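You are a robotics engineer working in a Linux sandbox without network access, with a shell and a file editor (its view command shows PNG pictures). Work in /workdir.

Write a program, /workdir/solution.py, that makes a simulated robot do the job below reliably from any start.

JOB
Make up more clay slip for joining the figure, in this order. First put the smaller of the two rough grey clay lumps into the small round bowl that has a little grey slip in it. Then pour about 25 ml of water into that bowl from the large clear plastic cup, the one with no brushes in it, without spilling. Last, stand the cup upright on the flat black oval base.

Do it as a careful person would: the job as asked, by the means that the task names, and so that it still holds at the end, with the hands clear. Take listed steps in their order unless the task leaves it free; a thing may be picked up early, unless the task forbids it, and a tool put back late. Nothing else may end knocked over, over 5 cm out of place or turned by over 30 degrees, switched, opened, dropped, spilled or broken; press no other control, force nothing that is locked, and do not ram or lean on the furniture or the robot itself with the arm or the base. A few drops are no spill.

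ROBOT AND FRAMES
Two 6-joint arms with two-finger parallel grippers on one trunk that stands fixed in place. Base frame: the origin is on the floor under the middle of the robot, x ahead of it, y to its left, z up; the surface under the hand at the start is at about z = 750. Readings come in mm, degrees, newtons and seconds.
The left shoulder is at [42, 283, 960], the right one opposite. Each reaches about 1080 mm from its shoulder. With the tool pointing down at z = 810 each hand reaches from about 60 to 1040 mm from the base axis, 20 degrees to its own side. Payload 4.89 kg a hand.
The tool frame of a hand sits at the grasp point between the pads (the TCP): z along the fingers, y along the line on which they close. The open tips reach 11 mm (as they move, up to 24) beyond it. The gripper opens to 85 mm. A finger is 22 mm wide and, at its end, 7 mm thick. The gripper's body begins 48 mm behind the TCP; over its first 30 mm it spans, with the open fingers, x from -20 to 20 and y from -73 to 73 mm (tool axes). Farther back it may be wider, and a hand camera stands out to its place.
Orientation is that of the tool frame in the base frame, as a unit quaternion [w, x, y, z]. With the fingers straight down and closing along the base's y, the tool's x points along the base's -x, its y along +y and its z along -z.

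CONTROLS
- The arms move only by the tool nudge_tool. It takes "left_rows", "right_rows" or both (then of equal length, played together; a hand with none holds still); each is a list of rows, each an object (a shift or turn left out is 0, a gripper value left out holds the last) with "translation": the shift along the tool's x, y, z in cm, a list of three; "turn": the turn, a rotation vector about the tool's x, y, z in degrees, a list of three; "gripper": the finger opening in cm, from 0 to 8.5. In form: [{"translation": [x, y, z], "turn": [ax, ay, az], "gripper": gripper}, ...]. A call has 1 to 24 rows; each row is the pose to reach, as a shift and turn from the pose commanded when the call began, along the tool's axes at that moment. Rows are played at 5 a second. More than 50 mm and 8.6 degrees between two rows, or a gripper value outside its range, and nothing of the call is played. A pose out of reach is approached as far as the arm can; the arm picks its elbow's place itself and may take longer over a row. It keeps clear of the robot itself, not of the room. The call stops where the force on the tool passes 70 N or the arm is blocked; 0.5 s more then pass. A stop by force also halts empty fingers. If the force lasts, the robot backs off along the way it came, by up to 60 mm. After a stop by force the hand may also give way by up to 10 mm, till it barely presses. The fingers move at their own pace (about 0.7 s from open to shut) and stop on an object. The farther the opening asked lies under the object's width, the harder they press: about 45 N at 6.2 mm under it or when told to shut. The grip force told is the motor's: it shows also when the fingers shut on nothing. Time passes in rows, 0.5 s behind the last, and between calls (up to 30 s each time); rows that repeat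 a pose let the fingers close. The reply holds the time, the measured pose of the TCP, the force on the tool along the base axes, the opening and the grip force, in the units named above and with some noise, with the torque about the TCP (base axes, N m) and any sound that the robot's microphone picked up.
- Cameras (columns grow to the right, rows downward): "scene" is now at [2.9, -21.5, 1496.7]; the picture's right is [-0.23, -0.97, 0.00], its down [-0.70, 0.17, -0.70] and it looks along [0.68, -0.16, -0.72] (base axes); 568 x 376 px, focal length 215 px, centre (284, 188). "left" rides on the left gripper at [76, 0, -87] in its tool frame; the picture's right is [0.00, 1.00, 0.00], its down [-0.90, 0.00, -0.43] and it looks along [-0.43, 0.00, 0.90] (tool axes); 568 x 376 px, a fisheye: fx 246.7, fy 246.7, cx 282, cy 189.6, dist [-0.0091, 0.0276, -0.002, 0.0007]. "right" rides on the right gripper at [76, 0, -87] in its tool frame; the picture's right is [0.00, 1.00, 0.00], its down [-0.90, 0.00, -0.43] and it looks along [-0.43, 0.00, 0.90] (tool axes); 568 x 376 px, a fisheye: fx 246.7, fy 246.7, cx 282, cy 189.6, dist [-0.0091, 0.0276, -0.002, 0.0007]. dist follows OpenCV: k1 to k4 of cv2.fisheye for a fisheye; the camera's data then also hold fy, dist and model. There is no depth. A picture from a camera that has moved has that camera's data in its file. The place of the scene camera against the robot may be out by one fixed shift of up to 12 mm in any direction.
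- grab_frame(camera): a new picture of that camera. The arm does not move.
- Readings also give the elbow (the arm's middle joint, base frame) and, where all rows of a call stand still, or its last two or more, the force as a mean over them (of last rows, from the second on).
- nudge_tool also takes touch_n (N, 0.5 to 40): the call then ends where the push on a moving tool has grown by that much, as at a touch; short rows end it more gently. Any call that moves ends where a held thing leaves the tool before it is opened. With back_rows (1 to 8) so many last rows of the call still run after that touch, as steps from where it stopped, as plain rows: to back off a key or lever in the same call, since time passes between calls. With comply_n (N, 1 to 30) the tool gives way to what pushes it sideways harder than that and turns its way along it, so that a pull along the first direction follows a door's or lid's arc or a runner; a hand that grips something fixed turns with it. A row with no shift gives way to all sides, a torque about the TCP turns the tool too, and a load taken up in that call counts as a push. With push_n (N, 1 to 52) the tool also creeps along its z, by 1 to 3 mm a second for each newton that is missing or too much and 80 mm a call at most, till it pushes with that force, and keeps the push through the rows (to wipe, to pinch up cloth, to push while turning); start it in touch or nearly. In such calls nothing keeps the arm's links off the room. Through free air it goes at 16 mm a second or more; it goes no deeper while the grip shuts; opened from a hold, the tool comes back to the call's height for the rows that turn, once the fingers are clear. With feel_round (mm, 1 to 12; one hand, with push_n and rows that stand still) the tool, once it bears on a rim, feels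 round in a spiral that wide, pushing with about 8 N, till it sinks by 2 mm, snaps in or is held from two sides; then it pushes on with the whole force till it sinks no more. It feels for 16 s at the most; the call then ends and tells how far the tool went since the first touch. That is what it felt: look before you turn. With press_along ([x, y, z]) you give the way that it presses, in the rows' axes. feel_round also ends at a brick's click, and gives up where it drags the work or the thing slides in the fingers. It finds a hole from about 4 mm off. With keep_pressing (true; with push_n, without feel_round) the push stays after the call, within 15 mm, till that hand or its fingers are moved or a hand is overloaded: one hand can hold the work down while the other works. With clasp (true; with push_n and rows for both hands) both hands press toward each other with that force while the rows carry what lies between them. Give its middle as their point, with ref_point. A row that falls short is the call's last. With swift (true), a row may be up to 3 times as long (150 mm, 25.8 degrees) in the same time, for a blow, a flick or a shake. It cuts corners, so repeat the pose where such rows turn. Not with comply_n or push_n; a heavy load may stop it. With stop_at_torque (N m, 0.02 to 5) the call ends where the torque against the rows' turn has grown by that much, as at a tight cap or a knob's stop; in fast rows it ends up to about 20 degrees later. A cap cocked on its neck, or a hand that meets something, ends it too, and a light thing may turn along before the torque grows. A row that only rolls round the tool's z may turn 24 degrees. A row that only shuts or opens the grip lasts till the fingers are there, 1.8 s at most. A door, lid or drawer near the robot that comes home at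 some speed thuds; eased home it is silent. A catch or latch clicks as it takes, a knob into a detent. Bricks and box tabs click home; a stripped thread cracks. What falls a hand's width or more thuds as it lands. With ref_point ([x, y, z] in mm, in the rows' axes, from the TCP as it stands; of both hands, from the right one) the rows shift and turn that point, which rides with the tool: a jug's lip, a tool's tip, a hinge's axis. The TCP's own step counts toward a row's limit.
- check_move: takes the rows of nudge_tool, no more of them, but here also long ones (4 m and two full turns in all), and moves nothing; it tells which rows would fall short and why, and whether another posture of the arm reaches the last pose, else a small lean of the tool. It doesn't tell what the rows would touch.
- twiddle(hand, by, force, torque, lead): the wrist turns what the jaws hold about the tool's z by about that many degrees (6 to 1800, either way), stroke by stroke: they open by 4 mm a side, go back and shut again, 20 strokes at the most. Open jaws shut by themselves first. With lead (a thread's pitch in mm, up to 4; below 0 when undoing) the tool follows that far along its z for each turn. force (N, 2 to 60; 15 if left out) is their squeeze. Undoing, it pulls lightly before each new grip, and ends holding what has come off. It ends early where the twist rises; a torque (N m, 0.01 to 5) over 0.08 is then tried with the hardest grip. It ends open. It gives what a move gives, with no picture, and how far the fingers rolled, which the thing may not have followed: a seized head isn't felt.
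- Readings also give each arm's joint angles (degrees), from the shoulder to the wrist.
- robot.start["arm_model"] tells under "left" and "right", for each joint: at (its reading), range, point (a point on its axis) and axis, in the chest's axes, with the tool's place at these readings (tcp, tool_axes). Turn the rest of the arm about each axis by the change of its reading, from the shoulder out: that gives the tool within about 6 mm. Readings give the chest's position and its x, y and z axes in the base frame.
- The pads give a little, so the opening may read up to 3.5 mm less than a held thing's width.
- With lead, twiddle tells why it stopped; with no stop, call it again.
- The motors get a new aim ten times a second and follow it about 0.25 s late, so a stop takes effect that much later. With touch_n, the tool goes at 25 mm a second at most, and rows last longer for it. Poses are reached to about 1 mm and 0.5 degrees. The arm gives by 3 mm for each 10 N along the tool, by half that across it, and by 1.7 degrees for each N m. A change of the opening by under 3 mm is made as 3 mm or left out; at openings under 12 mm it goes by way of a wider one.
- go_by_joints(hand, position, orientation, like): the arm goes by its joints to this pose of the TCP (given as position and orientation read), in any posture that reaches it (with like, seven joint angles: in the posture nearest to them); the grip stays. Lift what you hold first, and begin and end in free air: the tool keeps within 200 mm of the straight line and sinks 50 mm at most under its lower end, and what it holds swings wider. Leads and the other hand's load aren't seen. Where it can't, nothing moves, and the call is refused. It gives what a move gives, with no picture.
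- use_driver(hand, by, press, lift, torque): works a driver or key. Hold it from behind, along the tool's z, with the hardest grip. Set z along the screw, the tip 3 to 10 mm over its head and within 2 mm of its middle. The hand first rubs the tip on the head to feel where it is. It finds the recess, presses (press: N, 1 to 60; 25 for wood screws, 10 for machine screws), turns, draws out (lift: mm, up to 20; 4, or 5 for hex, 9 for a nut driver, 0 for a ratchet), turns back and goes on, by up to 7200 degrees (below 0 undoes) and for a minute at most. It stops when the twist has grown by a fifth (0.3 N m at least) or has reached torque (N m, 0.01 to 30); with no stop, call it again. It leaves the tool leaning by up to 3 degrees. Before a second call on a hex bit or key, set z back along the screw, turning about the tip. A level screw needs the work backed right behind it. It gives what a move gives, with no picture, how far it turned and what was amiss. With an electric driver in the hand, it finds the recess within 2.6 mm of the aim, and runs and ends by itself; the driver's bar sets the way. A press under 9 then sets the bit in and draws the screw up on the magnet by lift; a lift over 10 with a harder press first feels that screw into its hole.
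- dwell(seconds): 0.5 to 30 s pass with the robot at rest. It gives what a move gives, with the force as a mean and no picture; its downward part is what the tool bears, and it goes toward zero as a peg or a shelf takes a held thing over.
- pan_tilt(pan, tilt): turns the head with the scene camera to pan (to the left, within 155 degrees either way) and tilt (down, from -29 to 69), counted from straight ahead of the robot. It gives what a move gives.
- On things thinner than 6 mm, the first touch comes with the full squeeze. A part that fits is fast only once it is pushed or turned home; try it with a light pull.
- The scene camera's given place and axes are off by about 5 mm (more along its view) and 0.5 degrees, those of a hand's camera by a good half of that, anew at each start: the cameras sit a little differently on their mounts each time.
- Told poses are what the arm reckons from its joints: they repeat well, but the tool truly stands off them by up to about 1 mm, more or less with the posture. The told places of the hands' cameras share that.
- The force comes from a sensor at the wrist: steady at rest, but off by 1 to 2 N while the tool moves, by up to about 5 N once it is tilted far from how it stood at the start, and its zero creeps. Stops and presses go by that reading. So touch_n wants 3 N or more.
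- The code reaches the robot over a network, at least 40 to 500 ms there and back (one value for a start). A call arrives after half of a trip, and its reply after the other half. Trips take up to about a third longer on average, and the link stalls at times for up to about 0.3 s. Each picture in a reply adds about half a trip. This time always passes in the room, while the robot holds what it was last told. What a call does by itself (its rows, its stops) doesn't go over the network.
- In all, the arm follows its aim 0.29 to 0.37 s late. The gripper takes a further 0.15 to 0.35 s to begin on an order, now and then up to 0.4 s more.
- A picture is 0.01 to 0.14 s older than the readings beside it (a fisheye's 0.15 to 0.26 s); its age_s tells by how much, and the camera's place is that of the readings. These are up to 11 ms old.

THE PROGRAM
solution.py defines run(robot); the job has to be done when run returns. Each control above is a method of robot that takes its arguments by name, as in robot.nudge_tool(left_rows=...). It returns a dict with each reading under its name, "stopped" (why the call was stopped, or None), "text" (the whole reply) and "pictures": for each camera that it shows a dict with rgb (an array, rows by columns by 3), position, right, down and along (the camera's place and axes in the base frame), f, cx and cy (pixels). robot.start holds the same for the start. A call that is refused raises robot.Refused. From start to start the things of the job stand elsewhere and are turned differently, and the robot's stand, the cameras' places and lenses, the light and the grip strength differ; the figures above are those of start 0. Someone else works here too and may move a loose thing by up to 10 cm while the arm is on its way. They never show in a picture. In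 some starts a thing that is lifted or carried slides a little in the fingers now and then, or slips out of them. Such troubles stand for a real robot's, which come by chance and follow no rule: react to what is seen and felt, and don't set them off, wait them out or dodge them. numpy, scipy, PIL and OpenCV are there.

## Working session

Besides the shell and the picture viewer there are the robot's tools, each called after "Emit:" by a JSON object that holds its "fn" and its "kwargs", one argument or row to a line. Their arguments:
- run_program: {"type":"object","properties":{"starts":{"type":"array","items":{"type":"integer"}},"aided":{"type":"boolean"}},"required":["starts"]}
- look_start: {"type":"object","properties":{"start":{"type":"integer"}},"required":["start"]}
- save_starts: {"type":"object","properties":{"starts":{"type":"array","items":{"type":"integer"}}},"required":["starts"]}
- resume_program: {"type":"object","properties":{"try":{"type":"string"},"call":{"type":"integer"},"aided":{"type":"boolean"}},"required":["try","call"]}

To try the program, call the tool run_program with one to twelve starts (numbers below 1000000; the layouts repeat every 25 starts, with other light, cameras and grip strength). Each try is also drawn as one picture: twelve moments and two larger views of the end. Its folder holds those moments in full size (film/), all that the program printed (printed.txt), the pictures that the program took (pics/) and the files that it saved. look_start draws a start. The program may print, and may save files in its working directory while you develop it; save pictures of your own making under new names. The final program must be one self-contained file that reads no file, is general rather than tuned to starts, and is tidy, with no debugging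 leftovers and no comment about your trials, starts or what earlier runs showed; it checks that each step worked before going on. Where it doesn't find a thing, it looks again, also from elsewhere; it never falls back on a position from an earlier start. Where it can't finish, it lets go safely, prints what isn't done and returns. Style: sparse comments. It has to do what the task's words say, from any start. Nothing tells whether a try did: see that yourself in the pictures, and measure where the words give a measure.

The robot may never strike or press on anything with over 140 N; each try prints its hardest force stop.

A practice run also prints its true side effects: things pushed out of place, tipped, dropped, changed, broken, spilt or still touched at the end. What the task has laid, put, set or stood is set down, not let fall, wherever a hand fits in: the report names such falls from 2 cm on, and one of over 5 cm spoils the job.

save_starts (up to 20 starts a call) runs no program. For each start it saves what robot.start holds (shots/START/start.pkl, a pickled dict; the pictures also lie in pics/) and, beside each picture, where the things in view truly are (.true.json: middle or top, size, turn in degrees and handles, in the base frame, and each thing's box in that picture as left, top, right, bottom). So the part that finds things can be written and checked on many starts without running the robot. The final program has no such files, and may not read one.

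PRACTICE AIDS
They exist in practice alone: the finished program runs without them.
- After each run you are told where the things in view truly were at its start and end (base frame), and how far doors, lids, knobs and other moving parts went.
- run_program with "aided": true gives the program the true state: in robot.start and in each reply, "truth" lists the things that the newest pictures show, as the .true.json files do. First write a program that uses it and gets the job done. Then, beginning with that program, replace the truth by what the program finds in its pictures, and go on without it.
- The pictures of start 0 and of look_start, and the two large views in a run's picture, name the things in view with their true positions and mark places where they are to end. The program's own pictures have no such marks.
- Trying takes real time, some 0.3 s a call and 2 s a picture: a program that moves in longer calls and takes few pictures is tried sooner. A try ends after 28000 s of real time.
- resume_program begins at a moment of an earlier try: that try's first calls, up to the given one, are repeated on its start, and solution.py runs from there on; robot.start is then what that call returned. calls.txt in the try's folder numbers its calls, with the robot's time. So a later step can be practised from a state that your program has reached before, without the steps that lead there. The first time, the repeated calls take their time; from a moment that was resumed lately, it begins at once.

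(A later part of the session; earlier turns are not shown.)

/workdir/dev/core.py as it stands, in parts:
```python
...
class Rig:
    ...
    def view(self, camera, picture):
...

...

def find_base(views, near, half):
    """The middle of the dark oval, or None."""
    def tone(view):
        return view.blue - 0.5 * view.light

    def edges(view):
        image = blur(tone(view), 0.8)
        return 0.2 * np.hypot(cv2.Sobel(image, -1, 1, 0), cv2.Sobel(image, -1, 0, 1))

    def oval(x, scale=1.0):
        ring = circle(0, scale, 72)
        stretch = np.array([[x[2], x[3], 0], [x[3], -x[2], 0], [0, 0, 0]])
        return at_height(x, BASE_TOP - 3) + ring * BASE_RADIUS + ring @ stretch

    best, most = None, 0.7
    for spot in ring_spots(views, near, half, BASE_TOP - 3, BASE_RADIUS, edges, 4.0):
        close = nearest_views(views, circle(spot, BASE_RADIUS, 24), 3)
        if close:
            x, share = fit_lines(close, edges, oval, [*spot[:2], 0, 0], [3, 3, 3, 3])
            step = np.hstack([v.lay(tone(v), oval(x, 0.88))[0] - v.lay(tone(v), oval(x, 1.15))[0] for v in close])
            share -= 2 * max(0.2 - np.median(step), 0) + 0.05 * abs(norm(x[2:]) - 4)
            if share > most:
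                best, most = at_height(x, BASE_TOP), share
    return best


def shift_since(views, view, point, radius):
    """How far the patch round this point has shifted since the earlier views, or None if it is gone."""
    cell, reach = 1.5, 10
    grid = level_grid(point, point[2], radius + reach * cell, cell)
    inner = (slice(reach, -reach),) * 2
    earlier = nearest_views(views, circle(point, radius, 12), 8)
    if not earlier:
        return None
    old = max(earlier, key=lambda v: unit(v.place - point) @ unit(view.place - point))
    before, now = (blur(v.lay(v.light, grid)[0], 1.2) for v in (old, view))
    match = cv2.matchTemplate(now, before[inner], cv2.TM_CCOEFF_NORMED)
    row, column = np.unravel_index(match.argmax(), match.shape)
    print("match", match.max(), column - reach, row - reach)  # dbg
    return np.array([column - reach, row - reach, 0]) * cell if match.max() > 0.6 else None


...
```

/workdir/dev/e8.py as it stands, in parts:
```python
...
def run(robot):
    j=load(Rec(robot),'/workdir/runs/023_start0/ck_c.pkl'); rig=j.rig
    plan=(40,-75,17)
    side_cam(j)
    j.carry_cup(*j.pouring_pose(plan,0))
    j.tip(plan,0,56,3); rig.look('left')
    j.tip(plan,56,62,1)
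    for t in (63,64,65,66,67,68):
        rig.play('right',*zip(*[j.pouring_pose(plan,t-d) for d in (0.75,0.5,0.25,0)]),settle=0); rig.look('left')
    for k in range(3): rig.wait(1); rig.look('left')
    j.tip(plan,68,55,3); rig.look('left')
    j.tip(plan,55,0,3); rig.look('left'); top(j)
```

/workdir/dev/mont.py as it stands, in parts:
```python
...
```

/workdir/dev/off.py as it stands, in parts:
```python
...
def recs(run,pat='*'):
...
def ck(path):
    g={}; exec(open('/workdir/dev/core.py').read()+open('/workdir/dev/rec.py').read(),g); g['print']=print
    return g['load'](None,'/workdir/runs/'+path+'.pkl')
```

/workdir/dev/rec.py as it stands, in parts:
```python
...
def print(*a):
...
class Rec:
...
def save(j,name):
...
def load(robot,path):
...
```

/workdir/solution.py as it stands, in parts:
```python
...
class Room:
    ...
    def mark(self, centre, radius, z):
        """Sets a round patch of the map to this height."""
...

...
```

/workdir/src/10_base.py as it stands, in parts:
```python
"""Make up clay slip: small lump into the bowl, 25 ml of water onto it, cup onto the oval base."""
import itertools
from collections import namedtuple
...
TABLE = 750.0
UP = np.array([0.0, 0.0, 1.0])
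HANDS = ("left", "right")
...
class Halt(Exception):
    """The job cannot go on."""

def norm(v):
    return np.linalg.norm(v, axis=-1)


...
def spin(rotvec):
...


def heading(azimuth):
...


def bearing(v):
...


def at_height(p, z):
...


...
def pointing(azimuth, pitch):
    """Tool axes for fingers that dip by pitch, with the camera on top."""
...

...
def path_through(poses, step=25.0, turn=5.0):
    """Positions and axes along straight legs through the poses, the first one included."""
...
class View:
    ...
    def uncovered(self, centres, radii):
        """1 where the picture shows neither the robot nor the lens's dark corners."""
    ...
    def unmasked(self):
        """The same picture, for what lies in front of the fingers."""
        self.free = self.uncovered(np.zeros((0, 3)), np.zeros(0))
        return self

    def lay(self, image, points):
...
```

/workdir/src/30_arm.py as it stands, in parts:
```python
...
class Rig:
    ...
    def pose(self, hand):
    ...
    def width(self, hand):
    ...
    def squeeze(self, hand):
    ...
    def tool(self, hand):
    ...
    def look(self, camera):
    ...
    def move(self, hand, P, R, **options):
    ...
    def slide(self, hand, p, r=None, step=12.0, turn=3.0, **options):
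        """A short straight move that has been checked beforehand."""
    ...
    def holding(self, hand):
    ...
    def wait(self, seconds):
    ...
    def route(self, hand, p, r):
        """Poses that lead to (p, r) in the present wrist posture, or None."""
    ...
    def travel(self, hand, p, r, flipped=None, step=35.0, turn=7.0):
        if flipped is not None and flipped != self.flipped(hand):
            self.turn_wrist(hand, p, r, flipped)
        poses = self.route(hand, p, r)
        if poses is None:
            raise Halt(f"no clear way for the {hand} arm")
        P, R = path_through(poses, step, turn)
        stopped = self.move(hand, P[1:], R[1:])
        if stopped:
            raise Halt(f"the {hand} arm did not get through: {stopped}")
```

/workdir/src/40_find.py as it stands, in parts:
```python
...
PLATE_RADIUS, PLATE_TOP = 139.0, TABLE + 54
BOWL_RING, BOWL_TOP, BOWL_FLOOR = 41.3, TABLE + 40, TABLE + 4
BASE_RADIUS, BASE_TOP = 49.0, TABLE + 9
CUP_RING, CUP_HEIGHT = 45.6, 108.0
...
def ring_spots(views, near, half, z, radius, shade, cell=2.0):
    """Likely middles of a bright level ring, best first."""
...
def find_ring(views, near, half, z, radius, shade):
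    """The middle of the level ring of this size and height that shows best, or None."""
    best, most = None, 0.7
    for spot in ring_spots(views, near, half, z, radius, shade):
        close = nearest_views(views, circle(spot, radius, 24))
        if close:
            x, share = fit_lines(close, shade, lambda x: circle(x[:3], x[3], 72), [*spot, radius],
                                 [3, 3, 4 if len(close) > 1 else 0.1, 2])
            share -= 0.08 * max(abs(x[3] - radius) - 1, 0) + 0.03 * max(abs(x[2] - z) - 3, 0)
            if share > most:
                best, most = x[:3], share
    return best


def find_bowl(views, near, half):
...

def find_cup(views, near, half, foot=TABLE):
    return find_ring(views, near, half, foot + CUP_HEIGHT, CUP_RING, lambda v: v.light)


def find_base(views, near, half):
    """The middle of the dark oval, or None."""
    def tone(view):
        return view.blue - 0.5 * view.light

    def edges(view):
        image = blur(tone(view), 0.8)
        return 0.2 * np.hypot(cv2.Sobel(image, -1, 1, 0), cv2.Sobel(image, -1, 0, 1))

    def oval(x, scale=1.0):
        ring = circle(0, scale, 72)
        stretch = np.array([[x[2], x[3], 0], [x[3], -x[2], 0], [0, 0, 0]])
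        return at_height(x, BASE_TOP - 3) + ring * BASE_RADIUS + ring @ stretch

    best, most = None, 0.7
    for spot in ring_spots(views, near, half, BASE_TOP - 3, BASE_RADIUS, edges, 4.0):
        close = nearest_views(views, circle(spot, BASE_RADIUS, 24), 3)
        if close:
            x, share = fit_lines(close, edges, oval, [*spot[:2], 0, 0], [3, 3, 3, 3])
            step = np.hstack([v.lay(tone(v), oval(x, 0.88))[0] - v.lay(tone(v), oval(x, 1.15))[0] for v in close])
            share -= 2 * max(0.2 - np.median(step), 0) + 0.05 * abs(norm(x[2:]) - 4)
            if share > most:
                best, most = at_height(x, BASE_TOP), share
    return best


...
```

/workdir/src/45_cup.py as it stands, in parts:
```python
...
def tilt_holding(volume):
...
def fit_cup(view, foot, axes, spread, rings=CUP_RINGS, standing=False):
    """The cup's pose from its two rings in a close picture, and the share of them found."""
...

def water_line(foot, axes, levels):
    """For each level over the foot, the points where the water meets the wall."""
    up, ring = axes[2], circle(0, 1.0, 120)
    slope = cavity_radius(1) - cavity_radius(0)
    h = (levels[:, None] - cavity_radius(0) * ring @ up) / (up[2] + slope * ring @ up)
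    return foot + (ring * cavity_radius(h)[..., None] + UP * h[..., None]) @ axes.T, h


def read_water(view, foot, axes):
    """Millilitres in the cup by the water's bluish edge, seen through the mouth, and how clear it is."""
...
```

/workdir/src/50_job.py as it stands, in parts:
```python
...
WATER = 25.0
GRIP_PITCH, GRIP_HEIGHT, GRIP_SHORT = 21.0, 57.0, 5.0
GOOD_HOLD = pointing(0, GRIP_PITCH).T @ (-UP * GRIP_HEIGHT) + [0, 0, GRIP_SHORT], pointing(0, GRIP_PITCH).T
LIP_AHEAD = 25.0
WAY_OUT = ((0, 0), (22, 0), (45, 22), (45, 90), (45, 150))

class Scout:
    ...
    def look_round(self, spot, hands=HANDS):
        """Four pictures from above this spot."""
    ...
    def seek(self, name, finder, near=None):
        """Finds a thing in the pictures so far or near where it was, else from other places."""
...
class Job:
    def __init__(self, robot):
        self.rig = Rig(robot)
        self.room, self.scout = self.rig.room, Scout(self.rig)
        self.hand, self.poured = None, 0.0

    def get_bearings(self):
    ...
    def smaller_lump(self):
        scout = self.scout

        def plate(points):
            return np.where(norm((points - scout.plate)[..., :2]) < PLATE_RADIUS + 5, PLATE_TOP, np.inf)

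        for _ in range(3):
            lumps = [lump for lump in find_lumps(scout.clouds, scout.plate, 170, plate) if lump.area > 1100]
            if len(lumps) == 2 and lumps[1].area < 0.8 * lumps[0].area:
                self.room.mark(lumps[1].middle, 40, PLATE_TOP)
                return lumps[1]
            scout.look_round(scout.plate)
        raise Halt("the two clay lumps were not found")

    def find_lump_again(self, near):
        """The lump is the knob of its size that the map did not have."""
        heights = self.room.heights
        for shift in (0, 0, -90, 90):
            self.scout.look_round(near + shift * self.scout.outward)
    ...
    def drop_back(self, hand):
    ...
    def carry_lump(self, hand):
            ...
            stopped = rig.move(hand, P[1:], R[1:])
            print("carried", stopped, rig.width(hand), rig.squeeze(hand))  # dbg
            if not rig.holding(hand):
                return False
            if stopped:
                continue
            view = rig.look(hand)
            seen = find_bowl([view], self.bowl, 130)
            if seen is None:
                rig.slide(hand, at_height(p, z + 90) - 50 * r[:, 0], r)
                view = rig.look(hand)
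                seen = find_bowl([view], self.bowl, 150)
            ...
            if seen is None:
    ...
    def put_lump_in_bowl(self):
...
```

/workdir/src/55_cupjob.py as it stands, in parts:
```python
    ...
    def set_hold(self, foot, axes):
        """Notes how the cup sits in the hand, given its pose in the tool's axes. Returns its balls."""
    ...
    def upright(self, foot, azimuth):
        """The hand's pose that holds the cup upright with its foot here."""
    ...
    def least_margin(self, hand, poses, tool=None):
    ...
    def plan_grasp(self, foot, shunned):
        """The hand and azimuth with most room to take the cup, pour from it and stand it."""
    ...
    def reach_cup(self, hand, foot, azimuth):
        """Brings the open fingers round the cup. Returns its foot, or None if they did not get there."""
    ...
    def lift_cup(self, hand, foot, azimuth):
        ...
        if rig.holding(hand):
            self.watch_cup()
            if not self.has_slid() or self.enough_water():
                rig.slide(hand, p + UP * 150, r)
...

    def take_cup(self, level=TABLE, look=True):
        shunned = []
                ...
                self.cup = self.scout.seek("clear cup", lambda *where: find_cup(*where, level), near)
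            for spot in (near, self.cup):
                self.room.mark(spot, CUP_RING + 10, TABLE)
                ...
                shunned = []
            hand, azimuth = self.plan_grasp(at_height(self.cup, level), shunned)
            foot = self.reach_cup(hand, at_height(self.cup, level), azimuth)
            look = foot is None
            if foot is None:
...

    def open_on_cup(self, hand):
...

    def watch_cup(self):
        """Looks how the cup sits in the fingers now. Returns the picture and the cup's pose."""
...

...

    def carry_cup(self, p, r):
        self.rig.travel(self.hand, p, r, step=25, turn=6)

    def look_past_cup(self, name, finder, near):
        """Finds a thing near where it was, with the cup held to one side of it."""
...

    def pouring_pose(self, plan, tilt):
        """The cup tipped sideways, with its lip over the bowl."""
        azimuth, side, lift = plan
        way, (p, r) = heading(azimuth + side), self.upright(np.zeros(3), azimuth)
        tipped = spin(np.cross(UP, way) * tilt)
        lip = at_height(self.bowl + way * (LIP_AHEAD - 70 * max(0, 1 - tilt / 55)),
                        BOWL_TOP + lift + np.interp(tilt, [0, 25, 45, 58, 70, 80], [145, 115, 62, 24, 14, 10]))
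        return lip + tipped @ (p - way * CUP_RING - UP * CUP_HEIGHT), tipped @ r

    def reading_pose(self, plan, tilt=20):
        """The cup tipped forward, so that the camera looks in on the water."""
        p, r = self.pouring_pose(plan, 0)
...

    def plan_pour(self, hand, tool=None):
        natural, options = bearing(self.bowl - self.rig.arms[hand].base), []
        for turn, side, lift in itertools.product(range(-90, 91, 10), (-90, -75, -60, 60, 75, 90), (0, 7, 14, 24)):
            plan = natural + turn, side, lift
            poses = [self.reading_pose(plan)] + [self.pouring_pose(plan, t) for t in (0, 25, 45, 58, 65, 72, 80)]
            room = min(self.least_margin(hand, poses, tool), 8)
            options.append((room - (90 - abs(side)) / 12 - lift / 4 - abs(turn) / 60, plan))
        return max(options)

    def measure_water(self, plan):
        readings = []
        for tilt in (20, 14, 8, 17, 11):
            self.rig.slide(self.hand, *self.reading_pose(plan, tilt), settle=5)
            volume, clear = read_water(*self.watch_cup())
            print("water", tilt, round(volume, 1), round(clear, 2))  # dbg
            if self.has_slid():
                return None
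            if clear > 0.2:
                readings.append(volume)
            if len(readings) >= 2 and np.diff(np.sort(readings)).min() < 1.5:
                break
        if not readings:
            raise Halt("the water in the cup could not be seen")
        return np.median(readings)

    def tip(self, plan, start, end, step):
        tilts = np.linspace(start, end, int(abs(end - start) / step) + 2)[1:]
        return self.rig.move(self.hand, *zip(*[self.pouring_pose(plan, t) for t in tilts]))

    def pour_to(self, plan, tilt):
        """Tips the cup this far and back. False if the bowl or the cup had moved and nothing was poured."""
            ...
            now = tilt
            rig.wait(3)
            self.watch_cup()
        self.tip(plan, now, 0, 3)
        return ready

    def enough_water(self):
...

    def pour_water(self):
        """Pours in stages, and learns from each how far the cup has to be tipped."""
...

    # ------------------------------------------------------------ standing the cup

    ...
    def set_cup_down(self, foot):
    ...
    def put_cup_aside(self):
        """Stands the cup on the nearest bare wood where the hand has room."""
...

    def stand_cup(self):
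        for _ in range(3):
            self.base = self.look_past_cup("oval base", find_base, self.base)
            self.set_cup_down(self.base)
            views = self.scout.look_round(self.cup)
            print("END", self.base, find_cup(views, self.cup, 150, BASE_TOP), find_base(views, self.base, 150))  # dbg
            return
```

View /workdir/view/a.png

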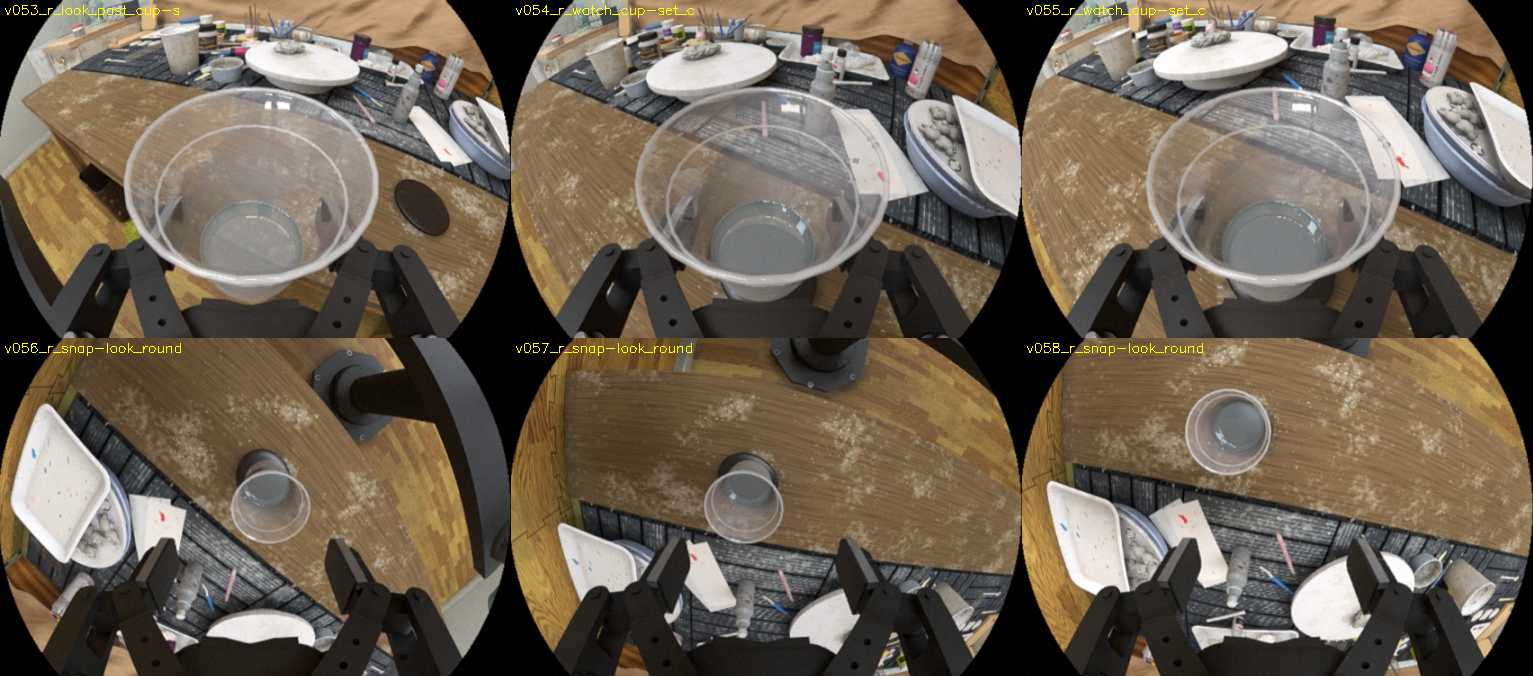

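```bash
cd /workdir; cat > dev/t25.py <<'E'
from off import *
import core
src=open('/workdir/dev/core.py').read()
i=src.index('def find_base'); k=src.index('def shift_since')
s=src[i:k].replace("            share -= 2 *","            print(spot,x,round(share,2),np.median(step).round(2))\n            share -= 2 *")
exec(s,core.__dict__)
for run,b in (('023_start0',[499,-181,759.]),('023_start11',[65,-886,759.])):
    j=ck(run+'/ck_d'); V=[view(j,r) for r in recs(run,'*snap-look_round')[-4:]]
    print(core.find_base(V,np.array(b),130))
E
python3 dev/t25.py
```

```text
[ 660. -272.  756.] [ 658.87 -273.66   -0.66    3.35] 0.48 -0.01
[ 656. -360.  756.] [ 653.57 -366.98   -4.22    0.25] 0.5 0.28
[ 500. -180.  756.] [ 497.73 -178.11   -2.96    2.42] 0.66 0.17
None
[  70. -885.  756.] [  65.19 -885.47   -1.43    3.67] 0.57 0.17
[  234. -1053.   756.] [  232.83 -1053.87     1.61     0.14] 0.32 0.0
None
```

```bash
cd /workdir; python3 - <<'E'
import re
def sub(path,a,b,n=1):
    s=open(path).read(); assert s.count(a)>=1,(path,a); open(path,'w').write(s.replace(a,b) if n==0 else s.replace(a,b,n))
def between(path,a,b,new):
    s=open(path).read(); i=s.index(a); k=s.index(b,i) if b else len(s); open(path,'w').write(s[:i]+new+s[k:])
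sub('src/10_base.py','''def norm(v):''','''class Dropped(Halt):
    """The cup is no longer in the fingers."""


def norm(v):''')
sub('src/40_find.py','def find_base(views, near, half):','def find_base(views, near, half, least=0.7):')
sub('src/40_find.py','''    best, most = None, 0.7
    for spot in ring_spots(views, near, half, BASE_TOP''','''    best, most = None, least
    for spot in ring_spots(views, near, half, BASE_TOP''')
between('src/30_arm.py','''        poses = self.route(hand, p, r)
        if poses is None:
            raise Halt(f"no clear''',None,'''        for _ in range(3):
            poses = self.route(hand, p, r)
            if poses is None:
                raise Halt(f"no clear way for the {hand} arm")
            P, R = path_through(poses, step, turn)
            stopped = self.move(hand, P[1:], R[1:])
            if not stopped or len(self.load[hand]) and not self.holding(hand):
                return
        raise Halt(f"the {hand} arm did not get through: {stopped}")


''')
J='src/50_job.py'; C='src/55_cupjob.py'
sub(J,'LIP_AHEAD = 25.0\n','')
sub(J,'''        self.hand, self.poured = None, 0.0
''','''        self.hand = None
        self.full, self.poured, self.extra = None, 0.0, 0.0
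''')
sub(J,'''            if seen is None:
                raise Halt("the bowl is no longer where it was")
''','''            if seen is None:
                seen = self.scout.seek("slip bowl", find_bowl, self.bowl)
''')
between(C,'    def take_cup(','            for spot in (near, self.cup):','''    def take_cup(self, look=True):
        shunned = []
        for _ in range(7):
            near = self.cup
            if look:
                self.cup = self.scout.seek("clear cup", find_cup, near)
''')
between(C,'            hand, azimuth = self.plan_grasp(at_height','            look = foot is None','''            foot = at_height(self.cup, BASE_TOP if norm((self.cup - self.base)[:2]) < BASE_RADIUS else TABLE)
            hand, azimuth = self.plan_grasp(foot, shunned)
            foot = self.reach_cup(hand, foot, azimuth)
''')
sub('src/40_find.py','''def find_cup(views, near, half, foot=TABLE):
    return find_ring(views, near, half, foot + CUP_HEIGHT,''','''def find_cup(views, near, half):
    return find_ring(views, near, half, TABLE + 3 + CUP_HEIGHT,''')
between(C,'    def watch_cup(','    def carry_cup(','''    def watch_cup(self, tipped=False):
        """Looks how the cup sits in the fingers now. Returns the picture."""
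        rig, hand = self.rig, self.hand
        if not rig.holding(hand):
            raise Dropped("the cup slipped out of the fingers")
        view, (p, r), fits = rig.look(hand), rig.pose(hand), []
        whole = view.unmasked()
        for spread in (2.0, 4.0, 7.0):
            rough = fit_cup(whole, p + r @ self.hold[0], r @ self.hold[1], spread, self.rings)
            fits.append(fit_cup(whole, *rough[:2], 1.0, self.rings))
            if fits[-1][2] > (0.75 if tipped else 0.87):
                break
        foot, axes, share = max(fits, key=lambda fit: fit[2])
        hold = (foot - p) @ r, r.T @ axes
        r0 = pointing(0, GRIP_PITCH) @ r.T  # dbg
        print("  watch", len(fits), round(share, 2), (r0 @ (foot - p)).round(1), (r0 @ axes[:, 2] * 57.3).round(1)[:2], rig.width(hand), rig.squeeze(hand))  # dbg
        # Seen tipped, the rings are too unclear for more than telling a slide.
        if share > 0.7 and (not tipped or hold_change(hold, self.seat) > SLIDE):
            rig.load[hand] = self.set_hold(*hold)
        return view

    def has_slid(self):
        return hold_change(self.hold, self.seat) > SLIDE

''')
sub('src/45_cup.py','def water_line(','''def hold_change(a, b):
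    """How far the foot or the mouth lies apart in these two poses of the cup."""
    return max(norm(a[0] - b[0] + h * (a[1] - b[1])[:, 2]) for h in (0, CUP_HEIGHT))


def water_line(''')
sub(J,'WAY_OUT =','SLIDE = 7.0\nWAY_OUT =')
sub('src/10_base.py','''        self.free = self.uncovered(np.zeros((0, 3)), np.zeros(0))
        return self
''','''        view = copy.copy(self)
        view.free = self.uncovered(np.zeros((0, 3)), np.zeros(0))
        return view
''')
sub('src/10_base.py','import itertools','import copy\nimport itertools')
sub(C,'''                self.watch_cup()
                found = finder([rig.look(hand)], near, 130)''','''                found = finder([self.watch_cup()], near, 130)''')
between(C,'    def pouring_pose(','    def reading_pose','''    def pouring_pose(self, plan, tilt):
        """The cup tipped sideways. Its lip is past the bowl's middle, as water runs back along the wall."""
        azimuth, side, lift = plan
        way, (p, r) = heading(azimuth + side), self.upright(np.zeros(3), azimuth)
        tipped = spin(np.cross(UP, way) * tilt)
        ahead = np.interp(tilt, [0, 55, 64, 74], [-45, 26, 26, 18])
        above = np.interp(tilt, [0, 25, 45, 58, 70, 80], [145, 115, 62, 24, 14, 10]) + lift
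        lip = at_height(self.bowl + way * ahead, BOWL_TOP + above)
        return lip + tipped @ (p - way * CUP_RING - UP * CUP_HEIGHT), tipped @ r

''')
between(C,'    def plan_pour(','    def tip(','''    def plan_pour(self, hand, tool=None):
        natural, options = bearing(self.bowl - self.rig.arms[hand].base), []
        for turn, side in itertools.product(range(-80, 81, 5), (-90, -80, -70, -60, 60, 70, 80, 90)):
            for lift in range(28, -1, -4):
                plan = natural + turn, side, lift
                poses = [self.reading_pose(plan)] + [self.pouring_pose(plan, t) for t in (0, 25, 45, 58, 66, 74)]
                room = self.least_margin(hand, poses, tool)
                options.append((min(room, 4) - (90 - abs(side)) / 12 - lift / 4 - abs(turn) / 60 + 6, plan))
                if room < 4:
                    break
        return max(options)

    def measure_water(self, plan):
        """Millilitres in the cup, or None if it has slid and they cannot be read."""
        rig, readings = self.rig, []
        for tilt in (20, 14, 8, 17, 11):
            rig.slide(self.hand, *self.reading_pose(plan, tilt), settle=5)
            view, (p, r) = self.watch_cup(), rig.pose(self.hand)
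            volume, clear = read_water(view, p + r @ self.hold[0], r @ self.hold[1])
            print("water", tilt, round(volume, 1), round(clear, 2))  # dbg
            if clear > 0.2:
                readings.append(volume)
            if self.has_slid() or len(readings) >= 2 and np.diff(np.sort(readings)).min() < 1.5:
                break
        if not readings and not self.has_slid():
            raise Halt("the water in the cup could not be seen")
        return np.median(readings) if readings else None

''')
sub(C,'''            self.watch_cup()
            now, seen = stop, find_bowl([rig.look(hand)], self.bowl, 30)''','''            now, seen = stop, find_bowl([self.watch_cup(tipped=True)], self.bowl, 30)''')
sub(C,'''            rig.wait(3)
            self.watch_cup()
''','''            rig.wait(3.5)
            rig.look(hand)  # dbg
''')
between(C,'    def pour_water(','    # ------------------------------------------------------------ standing','''    def go_to_bowl(self):
        rating, plan = self.plan_pour(self.hand)
        print("pour plan", rating, plan)  # dbg
        if rating < -10:
            raise Halt("no room to pour")
        self.carry_cup(*self.pouring_pose(plan, 0))
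        return plan

    def pour_water(self):
        """Pours in stages, and learns from each how far the cup has to be tipped."""
        plan, tilt = None, None
        for _ in range(24):
            if self.has_slid():
                self.put_cup_aside()
                self.take_cup(look=False)
                plan, tilt = None, None
            plan = plan or self.go_to_bowl()
            left, before = self.measure_water(plan), self.poured
            if self.full is not None and left is not None:
                self.poured = self.full - left
                print("POUR full", round(self.full, 1), "poured", round(self.poured, 1), "tilt", tilt, "extra", tilt and round(tilt - tilt_holding(left), 1))  # dbg
            if self.enough_water():
                return
            if self.has_slid():
                continue
            self.full = self.full or left
            if tilt is not None:
                self.extra = tilt - tilt_holding(left) if self.poured > before + 2 else self.extra + 0.8
            tilt = tilt_holding(self.full - (WATER if self.poured > 3 else 0.6 * WATER)) + self.extra
            if not self.pour_to(plan, tilt):
                plan, tilt = None, None
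                if not self.has_slid():
                    self.room.mark(self.bowl, BOWL_RING + 5, TABLE)
                    self.bowl = self.look_past_cup("slip bowl", find_bowl, self.bowl)
                    self.room.mark(self.bowl, BOWL_RING + 3, BOWL_TOP)
        raise Halt(f"only {self.poured:.0f} ml of water were poured")

''')
between(C,'    def stand_cup(',None,'''    def stand_cup(self):
        """Stands the cup on the base and looks whether it is there."""
        scout = self.scout
        self.base = self.look_past_cup("oval base", find_base, self.base)
        self.set_cup_down(self.base)
        views = scout.look_round(self.cup)
        cup, base = find_cup(views, self.cup, 150), find_base(views, self.cup, 40, least=0.35)
        print("END", self.base, cup, base)  # dbg
        self.cup = scout.seek("clear cup", find_cup, self.cup) if cup is None else cup
        if base is None:
            base = find_base(views, self.base, 160)
        self.base = self.base if base is None else base
        return norm((self.cup - self.base)[:2]) < 12 and self.cup[2] > BASE_TOP + CUP_HEIGHT - 4.5

    def use_cup(self):
        for _ in range(4):
            try:
                self.take_cup()
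                if not self.enough_water():
                    save(self, "c")  # dbg
                    self.pour_water()
                    save(self, "d")  # dbg
                if self.stand_cup():
                    return
            except Dropped:
                self.open_on_cup(self.hand)
        raise Halt("the cup does not stay on the base")

    def let_go(self):
        """Sets down whatever a hand still holds."""
        rig = self.rig
        if self.hand:
            self.put_cup_aside()
        for hand in HANDS:
            if len(rig.load[hand]):
                rig.travel(hand, at_height(self.lump.middle, PLATE_TOP + 70), rig.pose(hand)[1])
                rig.slide(hand, rig.pose(hand)[0] - 50 * UP, step=4, touch_n=3.5)
                self.drop_back(hand)


def run(robot):
    robot = Rec(robot)  # dbg
    job = Job(robot)
    undone = ["the small lump into the bowl", "25 ml of water into the bowl", "the cup onto the base"]
    try:
        job.get_bearings()
        save(job, "a")  # dbg
        job.put_lump_in_bowl()
        save(job, "b")  # dbg
        undone.pop(0)
        job.use_cup()
        print(f"Done: the lump and {job.poured:.0f} ml of water are in the bowl, the cup is on the base.")
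    except (Halt, robot.Refused) as trouble:
        if job.enough_water():
            undone.pop(0)
        print(f"Not done: {'; '.join(undone)} ({trouble}).")
        print(__import__("traceback").format_exc())  # dbg
        try:
            job.let_go()
        except (Halt, robot.Refused) as trouble:
            print(f"Not done: setting down what the hand holds ({trouble}).")
''')
E
bash dev/build.sh dev/rec.py; python3 -m pyflakes solution.py 2>/dev/null | head; cat > dev/t23.py <<'E'
from off import *
for run in ('023_start0','023_start11'):
    j=ck(run+'/ck_c'); t=time.time(); print(j.plan_pour('right'),j.plan_pour('left',j.rig.tool('right')),time.time()-t)
E
python3 dev/t23.py
```

```text
(np.float64(2.481605529785156), (np.float64(42.74447407160296), -70, 20)) (np.float64(4.900689442952474), (np.float64(-27.71524085932569), 70, 12)) 1.7350611686706543
(5.333333333333333, (np.float64(-28.157181103774708), -70, 12)) (np.float64(-67.0), (np.float64(-63.989243962815756), 90, 28)) 1.6292965412139893
```

Emit:
{"fn": "run_program", "kwargs": {
  "starts": [2,1,3,4,5,6]
}}

```text
start 2: the program ran to its end; ended at 395 s after 197 calls; force stops 0; side effects: water cup broken; picture: runs/029_start2/film.png
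truly, at the start (base frame, mm): small clay lump middle [632.0, 72.0, 820.0]; slip bowl middle [593.0, 277.0, 770.0], turned -90.0 degrees; clear water cup middle [780.0, -148.0, 804.0], turned -142.0 degrees; black oval base middle [344.0, -139.0, 754.0], turned 43.0 degrees; spray button middle [635.0, -141.0, 876.0], slid to -0.0 (shut 0.0, open 6.0); big clay lump middle [702.0, 157.0, 821.0]; clay-crusted tub middle [600.0, 426.0, 812.0], turned -50.0 degrees; blue paint tube middle [648.0, 322.0, 761.0], turned -36.0 degrees; turntable plate middle [686.0, 115.0, 804.0], turned to -0.0 degrees (shut 0.0, open 360.0); pink-tipped stick middle [666.0, 263.0, 754.0], turned -31.0 degrees; grey wooden stick middle [675.0, 272.0, 754.0], turned -26.0 degrees; small spray bottle middle [635.0, -141.0, 807.0], turned -90.0 degrees; cream plastic smoother middle [572.0, 340.0, 751.0], turned -6.0 degrees; blue ball tool middle [646.0, 379.0, 756.0], turned 176.0 degrees; lid middle [657.0, 414.0, 764.0], turned -16.0 degrees; lid middle [745.0, 354.0, 764.0], turned -150.0 degrees
truly, at the end (base frame, mm): small clay lump middle [592.0, 276.0, 764.0]; slip bowl middle [593.0, 277.0, 770.0], turned -90.0 degrees; clear water cup middle [475.0, 302.0, 804.0], turned -119.0 degrees; black oval base middle [344.0, -139.0, 754.0], turned 43.0 degrees; toothpick middle [572.0, 320.0, 751.0], turned -29.0 degrees; cream plastic smoother middle [572.0, 340.0, 751.0], turned -6.0 degrees; clay-crusted tub middle [600.0, 426.0, 812.0], turned -50.0 degrees; blue paint tube middle [648.0, 322.0, 761.0], turned -36.0 degrees; pink-tipped stick middle [666.0, 263.0, 754.0], turned -31.0 degrees; big clay lump middle [702.0, 157.0, 821.0]; grey wooden stick middle [675.0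, 272.0, 754.0], turned -26.0 degrees; blue ball tool middle [646.0, 379.0, 756.0], turned 176.0 degrees; turntable plate middle [686.0, 115.0, 804.0], turned to -0.1 degrees (shut 0.0, open 360.0); lid middle [657.0, 414.0, 764.0], turned -16.0 degrees; yellow paint pot middle [662.0, 436.0, 764.0], turned -16.0 degrees; lid middle [745.0, 354.0, 764.0], turned -150.0 degrees
truly, parts that move: spray button slides from 0 (shut) to 6 (open) mm: -0 at the start, -0 to -0 on the way, -0 at the end; turntable plate turns from 0 (shut) to 360 (open) degrees: -0 at the start, -0.1 to -0 on the way, -0.1 at the end
STOP 80.2 stopped in row 4 (left hand): the held thing left the tool; the commanded pose is now the measured one
STOP 160.1 stopped in row 7 (right hand): the held thing left the tool; the commanded pose is now the measured one
STOP 163.4 stopped in row 7 (right hand): the held thing left the tool; the commanded pose is now the measured one
POUR full 78.7 poured 20.1 tilt 67.5 extra -0.8
POUR full 78.7 poured 22.3 tilt 68.29 extra -0.4
POUR full 78.7 poured 22.2 tilt None extra None
POUR full 78.7 poured 22.2 tilt None extra None
POUR full 78.7 poured 25.2 tilt 68.73 extra -0.4
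Not done: the cup onto the base (no clear way for the right arm).

start 1: the program ran to its end; ended at 312 s after 160 calls; force stops 0; side effects: none; picture: runs/029_start1/film.png
truly, at the start (base frame, mm): small clay lump middle [632.0, -28.0, 820.0]; slip bowl middle [593.0, 176.0, 770.0], turned -90.0 degrees; clear water cup middle [780.0, -248.0, 804.0], turned -142.0 degrees; black oval base middle [419.0, -311.0, 754.0], turned 68.0 degrees; spray button middle [635.0, -241.0, 876.0], slid to -0.0 (shut 0.0, open 6.0); clay rabbit charm middle [649.0, -428.0, 809.0], turned -118.0 degrees; small spray bottle middle [635.0, -241.0, 807.0], turned -90.0 degrees; clay cat charm middle [690.0, -454.0, 809.0], turned -85.0 degrees; small split ring middle [613.0, -458.0, 799.0], turned -90.0 degrees; clay bear charm middle [742.0, -455.0, 808.0], turned -77.0 degrees; paint-stained tissue middle [638.0, -328.0, 751.0], its own corners [[538.0, -337.0, 750.0], [573.0, -405.0, 751.0], [738.0, -320.0, 751.0], [704.0, -252.0, 751.0]], 100% lying open; grey tissue middle [652.0, -343.0, 750.0], its own corners [[543.0, -373.0, 750.0], [597.0, -442.0, 750.0], [761.0, -313.0, 750.0], [706.0, -244.0, 750.0]], 100% lying open; white drying plate middle [694.0, -507.0, 802.0], turned -90.0 degrees; big clay lump middle [702.0, 57.0, 821.0]; paint-stained foam tray middle [672.0, -562.0, 821.0], turned -94.0 degrees; clay-crusted tub middle [600.0, 326.0, 812.0], turned -50.0 degrees
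truly, at the end (base frame, mm): small clay lump middle [594.0, 177.0, 764.0]; slip bowl middle [594.0, 177.0, 770.0], turned -90.0 degrees; clear water cup middle [416.0, -309.0, 813.0], turned 160.0 degrees; black oval base middle [419.0, -311.0, 754.0], turned 68.0 degrees; spray button middle [635.0, -241.0, 876.0], slid to -0.0 (shut 0.0, open 6.0); small spray bottle middle [635.0, -241.0, 807.0], turned -90.0 degrees; clay rabbit charm middle [649.0, -428.0, 809.0], turned -118.0 degrees; small split ring middle [613.0, -458.0, 799.0], turned -90.0 degrees; paint-stained tissue middle [638.0, -328.0, 751.0], its own corners [[538.0, -337.0, 750.0], [573.0, -405.0, 751.0], [738.0, -320.0, 751.0], [704.0, -252.0, 751.0]], 100% lying open; grey tissue middle [652.0, -343.0, 750.0], its own corners [[543.0, -373.0, 750.0], [597.0, -442.0, 750.0], [761.0, -313.0, 750.0], [706.0, -244.0, 750.0]], 100% lying open; clay cat charm middle [690.0, -454.0, 809.0], turned -85.0 degrees; pink smoothing stick middle [619.0, -155.0, 752.0], turned -149.0 degrees; white drying plate middle [694.0, -507.0, 802.0], turned -90.0 degrees; clay bear charm middle [742.0, -455.0, 808.0], turned -77.0 degrees; paint-stained foam tray middle [672.0, -562.0, 821.0], turned -94.0 degrees; grey plastic dish middle [694.0, -507.0, 780.0], turned -90.0 degrees
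truly, parts that move: spray button slides from 0 (shut) to 6 (open) mm: -0 at the start, -0 to -0 on the way, -0 at the end; turntable plate turns from 0 (shut) to 360 (open) degrees: -0 at the start, -0 to 0.5 on the way, 0.2 at the end
POUR full 86.9 poured -0.4 tilt None extra None
POUR full 86.9 poured 14.0 tilt 66.26 extra 0.1
POUR full 86.9 poured 21.9 tilt 67.93 extra 0.6
POUR full 86.9 poured 22.7 tilt 68.41 extra 1.0
END [ 417.74 -309.95  759.  ] [ 416.72 -309.98  867.12] [ 419.38 -311.34  759.  ]
Done: the lump and 23 ml of water are in the bowl, the cup is on the base.

start 3: the program ran to its end; ended at 381 s after 173 calls; force stops 0; side effects: none; picture: runs/029_start3/film.png
truly, at the start (base frame, mm): small clay lump middle [682.0, 22.0, 820.0]; slip bowl middle [643.0, 226.0, 770.0], turned -90.0 degrees; clear water cup middle [830.0, -198.0, 804.0], turned -142.0 degrees; black oval base middle [422.0, -158.0, 754.0], turned -69.0 degrees; spray button middle [685.0, -191.0, 876.0], slid to -0.0 (shut 0.0, open 6.0); clay-crusted tub middle [650.0, 376.0, 812.0], turned -50.0 degrees; small spray bottle middle [685.0, -191.0, 807.0], turned -90.0 degrees; clay rabbit charm middle [699.0, -378.0, 809.0], turned -118.0 degrees; cream plastic smoother middle [622.0, 290.0, 751.0], turned -6.0 degrees; small split ring middle [663.0, -408.0, 799.0], turned -90.0 degrees; clay cat charm middle [740.0, -404.0, 809.0], turned -85.0 degrees; paint-stained tissue middle [688.0, -278.0, 751.0], its own corners [[588.0, -287.0, 750.0], [623.0, -355.0, 751.0], [788.0, -270.0, 751.0], [754.0, -202.0, 751.0]], 100% lying open; grey tissue middle [702.0, -293.0, 750.0], its own corners [[593.0, -323.0, 750.0], [647.0, -392.0, 750.0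], [811.0, -263.0, 750.0], [756.0, -194.0, 750.0]], 100% lying open; lid middle [708.0, 364.0, 764.0], turned -16.0 degrees; blue paint tube middle [698.0, 272.0, 761.0], turned -36.0 degrees; blue ball tool middle [696.0, 329.0, 756.0], turned 176.0 degrees
truly, at the end (base frame, mm): small clay lump middle [642.0, 227.0, 764.0]; slip bowl middle [643.0, 227.0, 770.0], turned -90.0 degrees; clear water cup middle [420.0, -157.0, 813.0], turned -164.0 degrees; black oval base middle [422.0, -158.0, 754.0], turned -69.0 degrees; spray button middle [685.0, -191.0, 876.0], slid to -0.0 (shut 0.0, open 6.0); small spray bottle middle [685.0, -191.0, 807.0], turned -90.0 degrees; pink smoothing stick middle [669.0, -105.0, 752.0], turned -149.0 degrees; paint-stained tissue middle [688.0, -278.0, 751.0], its own corners [[588.0, -287.0, 750.0], [623.0, -355.0, 751.0], [788.0, -270.0, 751.0], [754.0, -202.0, 751.0]], 100% lying open; blue hook tool middle [741.0, -106.0, 754.0], turned -127.0 degrees; grey tissue middle [702.0, -293.0, 750.0], its own corners [[593.0, -323.0, 750.0], [647.0, -392.0, 750.0], [811.0, -263.0, 750.0], [756.0, -194.0, 750.0]], 100% lying open; clay rabbit charm middle [699.0, -378.0, 809.0], turned -118.0 degrees; small split ring middle [663.0, -408.0, 799.0], turned -90.0 degrees; turntable plate middle [736.0, 65.0, 804.0], turned to -0.1 degrees (shut 0.0, open 360.0); big clay lump middle [752.0, 107.0, 821.0]; clay cat charm middle [740.0, -404.0, 809.0], turned -85.0 degrees; clay bear charm middle [792.0, -405.0, 808.0], turned -77.0 degrees
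truly, parts that move: spray button slides from 0 (shut) to 6 (open) mm: -0 at the start, -0 to -0 on the way, -0 at the end; turntable plate turns from 0 (shut) to 360 (open) degrees: -0 at the start, -0.1 to -0 on the way, -0.1 at the end
POUR full 71.7 poured 14.9 tilt 68.62 extra 0.0
POUR full 71.7 poured 20.4 tilt 70.29 extra 0.8
POUR full 71.7 poured 26.9 tilt 71.06 extra 0.5
END [ 417.74 -157.38  759.  ] [ 418.37 -155.59  866.88] [ 420.28 -157.48  759.  ]
Done: the lump and 27 ml of water are in the bowl, the cup is on the base.

start 4: the program ran to its end; ended at 294 s after 134 calls; force stops 0; side effects: none; picture: runs/029_start4/film.png
truly, at the start (base frame, mm): small clay lump middle [732.0, 22.0, 820.0]; slip bowl middle [693.0, 226.0, 770.0], turned -90.0 degrees; clear water cup middle [880.0, -198.0, 804.0], turned -142.0 degrees; black oval base middle [398.0, -224.0, 754.0], turned -113.0 degrees; spray button middle [735.0, -191.0, 876.0], slid to -0.0 (shut 0.0, open 6.0); small spray bottle middle [735.0, -191.0, 807.0], turned -90.0 degrees; small split ring middle [713.0, -408.0, 799.0], turned -90.0 degrees; clay rabbit charm middle [749.0, -378.0, 809.0], turned -118.0 degrees; big clay lump middle [802.0, 107.0, 821.0]; clay-crusted tub middle [700.0, 376.0, 812.0], turned -50.0 degrees; cream plastic smoother middle [672.0, 290.0, 751.0], turned -6.0 degrees; turntable plate middle [786.0, 65.0, 804.0], turned to -0.0 degrees (shut 0.0, open 360.0); paint-stained tissue middle [738.0, -278.0, 751.0], its own corners [[638.0, -287.0, 750.0], [673.0, -355.0, 751.0], [838.0, -270.0, 751.0], [804.0, -202.0, 751.0]], 100% lying open; blue paint tube middle [748.0, 272.0, 761.0], turned -36.0 degrees; grey tissue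 middle [752.0, -293.0, 750.0], its own corners [[643.0, -323.0, 750.0], [697.0, -392.0, 750.0], [861.0, -263.0, 750.0], [806.0, -194.0, 750.0]], 100% lying open; clay cat charm middle [790.0, -404.0, 809.0], turned -85.0 degrees
truly, at the end (base frame, mm): small clay lump middle [689.0, 226.0, 764.0]; slip bowl middle [693.0, 226.0, 770.0], turned -90.0 degrees; clear water cup middle [396.0, -223.0, 813.0], turned 172.0 degrees; black oval base middle [398.0, -224.0, 754.0], turned -113.0 degrees; small spray bottle middle [735.0, -191.0, 807.0], turned -90.0 degrees; small split ring middle [713.0, -408.0, 799.0], turned -90.0 degrees; pink smoothing stick middle [719.0, -105.0, 752.0], turned -149.0 degrees; paint-stained tissue middle [738.0, -278.0, 751.0], its own corners [[638.0, -287.0, 750.0], [673.0, -355.0, 751.0], [838.0, -270.0, 751.0], [804.0, -202.0, 751.0]], 100% lying open; clay rabbit charm middle [749.0, -378.0, 809.0], turned -118.0 degrees; grey tissue middle [752.0, -293.0, 750.0], its own corners [[643.0, -323.0, 750.0], [697.0, -392.0, 750.0], [861.0, -263.0, 750.0], [806.0, -194.0, 750.0]], 100% lying open; clay cat charm middle [790.0, -404.0, 809.0], turned -85.0 degrees; blue hook tool middle [791.0, -106.0, 754.0], turned -127.0 degrees
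truly, parts that move: spray button slides from 0 (shut) to 6 (open) mm: -0 at the start, -0 to -0 on the way, -0 at the end; turntable plate turns from 0 (shut) to 360 (open) degrees: -0 at the start, -0 to 0.2 on the way, 0.2 at the end
STOP 90.2 stopped in row 3 (left hand): the held thing left the tool; the commanded pose is now the measured one
POUR full 86.0 poured 13.8 tilt 66.39 extra 0.2
POUR full 86.0 poured 28.2 tilt 68.11 extra -0.3
END [ 395.92 -222.54  759.  ] [ 395.96 -221.68  867.29] [ 398.22 -222.37  759.  ]
Done: the lump and 28 ml of water are in the bowl, the cup is on the base.

start 5: the program ran to its end; ended at 216 s after 111 calls; force stops 0; side effects: none; picture: runs/029_start5/film.png
truly, at the start (base frame, mm): small clay lump middle [732.0, 72.0, 820.0]; slip bowl middle [693.0, 276.0, 770.0], turned -90.0 degrees; clear water cup middle [880.0, -148.0, 804.0], turned -142.0 degrees; black oval base middle [435.0, -21.0, 754.0], turned -65.0 degrees; clay-crusted tub middle [700.0, 426.0, 812.0], turned -50.0 degrees; spray button middle [735.0, -141.0, 876.0], slid to -0.0 (shut 0.0, open 6.0); cream plastic smoother middle [672.0, 340.0, 751.0], turned -6.0 degrees; lid middle [758.0, 414.0, 764.0], turned -16.0 degrees; yellow paint pot middle [762.0, 436.0, 764.0], turned -16.0 degrees; lid middle [821.0, 553.0, 831.0], turned -90.0 degrees; blue ball tool middle [746.0, 379.0, 756.0], turned 176.0 degrees; blue paint tube middle [748.0, 322.0, 761.0], turned -36.0 degrees; small spray bottle middle [735.0, -141.0, 807.0], turned -90.0 degrees; lid middle [876.0, 477.0, 835.0], turned -50.0 degrees; white glue bottle middle [821.0, 553.0, 794.0], turned -90.0 degrees; lid middle [845.0, 354.0, 764.0], turned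 -150.0 degrees
truly, at the end (base frame, mm): small clay lump middle [694.0, 277.0, 765.0]; slip bowl middle [693.0, 276.0, 770.0], turned -90.0 degrees; clear water cup middle [513.0, 394.0, 804.0], turned -126.0 degrees; black oval base middle [435.0, -21.0, 754.0], turned -65.0 degrees; clay-crusted tub middle [700.0, 426.0, 812.0], turned -50.0 degrees; cream plastic smoother middle [672.0, 340.0, 751.0], turned -6.0 degrees; blue paint tube middle [748.0, 322.0, 761.0], turned -36.0 degrees; lid middle [758.0, 414.0, 764.0], turned -16.0 degrees; blue ball tool middle [746.0, 379.0, 756.0], turned 176.0 degrees; yellow paint pot middle [762.0, 436.0, 764.0], turned -16.0 degrees; pink-tipped stick middle [766.0, 263.0, 754.0], turned -31.0 degrees; grey wooden stick middle [775.0, 272.0, 754.0], turned -26.0 degrees; big clay lump middle [802.0, 157.0, 821.0]; lid middle [845.0, 354.0, 764.0], turned -150.0 degrees; lid middle [821.0, 553.0, 831.0], turned -90.0 degrees; turntable plate middle [786.0, 115.0, 804.0], turned to -0.2 degrees (shut 0.0, open 360.0)
truly, parts that move: spray button slides from 0 (shut) to 6 (open) mm: -0 at the start, -0 to -0 on the way, -0 at the end; turntable plate turns from 0 (shut) to 360 (open) degrees: -0 at the start, -0.2 to 0.1 on the way, -0.2 at the end
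STOP 80.7 stopped in row 5 (left hand): the held thing left the tool; the commanded pose is now the measured one
POUR full 90.7 poured 0.3 tilt None extra None
Not done: 25 ml of water into the bowl; the cup onto the base (the arms are in each other's way).

start 6: the program ran to its end; ended at 275 s after 136 calls; force stops 0; side effects: water cup is still touched; picture: runs/029_start6/film.png
truly, at the start (base frame, mm): small clay lump middle [682.0, 72.0, 820.0]; slip bowl middle [643.0, 276.0, 770.0], turned -90.0 degrees; clear water cup middle [830.0, -148.0, 804.0], turned -142.0 degrees; black oval base middle [466.0, 159.0, 754.0], turned 144.0 degrees; spray button middle [685.0, -141.0, 876.0], slid to -0.0 (shut 0.0, open 6.0); clay-crusted tub middle [650.0, 426.0, 812.0], turned -50.0 degrees; small spray bottle middle [685.0, -141.0, 807.0], turned -90.0 degrees; lid middle [771.0, 553.0, 831.0], turned -90.0 degrees; yellow paint pot middle [712.0, 436.0, 764.0], turned -16.0 degrees; lid middle [708.0, 414.0, 764.0], turned -16.0 degrees; lid middle [826.0, 477.0, 835.0], turned -50.0 degrees; pink smoothing stick middle [669.0, -55.0, 752.0], turned -149.0 degrees; cream plastic smoother middle [622.0, 340.0, 751.0], turned -6.0 degrees; white glue bottle middle [771.0, 553.0, 794.0], turned -90.0 degrees; blue ball tool middle [696.0, 379.0, 756.0], turned 176.0 degrees; blue paint tube middle [698.0, 322.0, 761.0], turned -36.0 degrees
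truly, at the end (base frame, mm): small clay lump middle [642.0, 275.0, 764.0]; slip bowl middle [643.0, 276.0, 770.0], turned -90.0 degrees; clear water cup middle [499.0, 315.0, 938.0], turned -122.0 degrees; black oval base middle [466.0, 159.0, 754.0], turned 144.0 degrees; clay-crusted tub middle [650.0, 426.0, 812.0], turned -50.0 degrees; cream plastic smoother middle [622.0, 340.0, 751.0], turned -6.0 degrees; blue paint tube middle [698.0, 322.0, 761.0], turned -36.0 degrees; blue ball tool middle [696.0, 379.0, 756.0], turned 176.0 degrees; pink-tipped stick middle [716.0, 263.0, 754.0], turned -31.0 degrees; lid middle [708.0, 414.0, 764.0], turned -16.0 degrees; grey wooden stick middle [725.0, 272.0, 754.0], turned -26.0 degrees; yellow paint pot middle [712.0, 436.0, 764.0], turned -16.0 degrees; big clay lump middle [752.0, 157.0, 821.0]; turntable plate middle [736.0, 115.0, 804.0], turned to -0.0 degrees (shut 0.0, open 360.0); lid middle [795.0, 354.0, 764.0], turned -150.0 degrees; pink paint pot middle [805.0, 337.0, 764.0], turned -150.0 degrees
truly, parts that move: spray button slides from 0 (shut) to 6 (open) mm: -0 at the start, -0 to -0 on the way, -0 at the end; turntable plate turns from 0 (shut) to 360 (open) degrees: -0 at the start, -0 to 0.1 on the way, -0 at the end
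POUR full 89.4 poured -0.0 tilt None extra None
POUR full 89.4 poured -0.4 tilt None extra None
Not done: 25 ml of water into the bowl; the cup onto the base (the arms are in each other's way).
```

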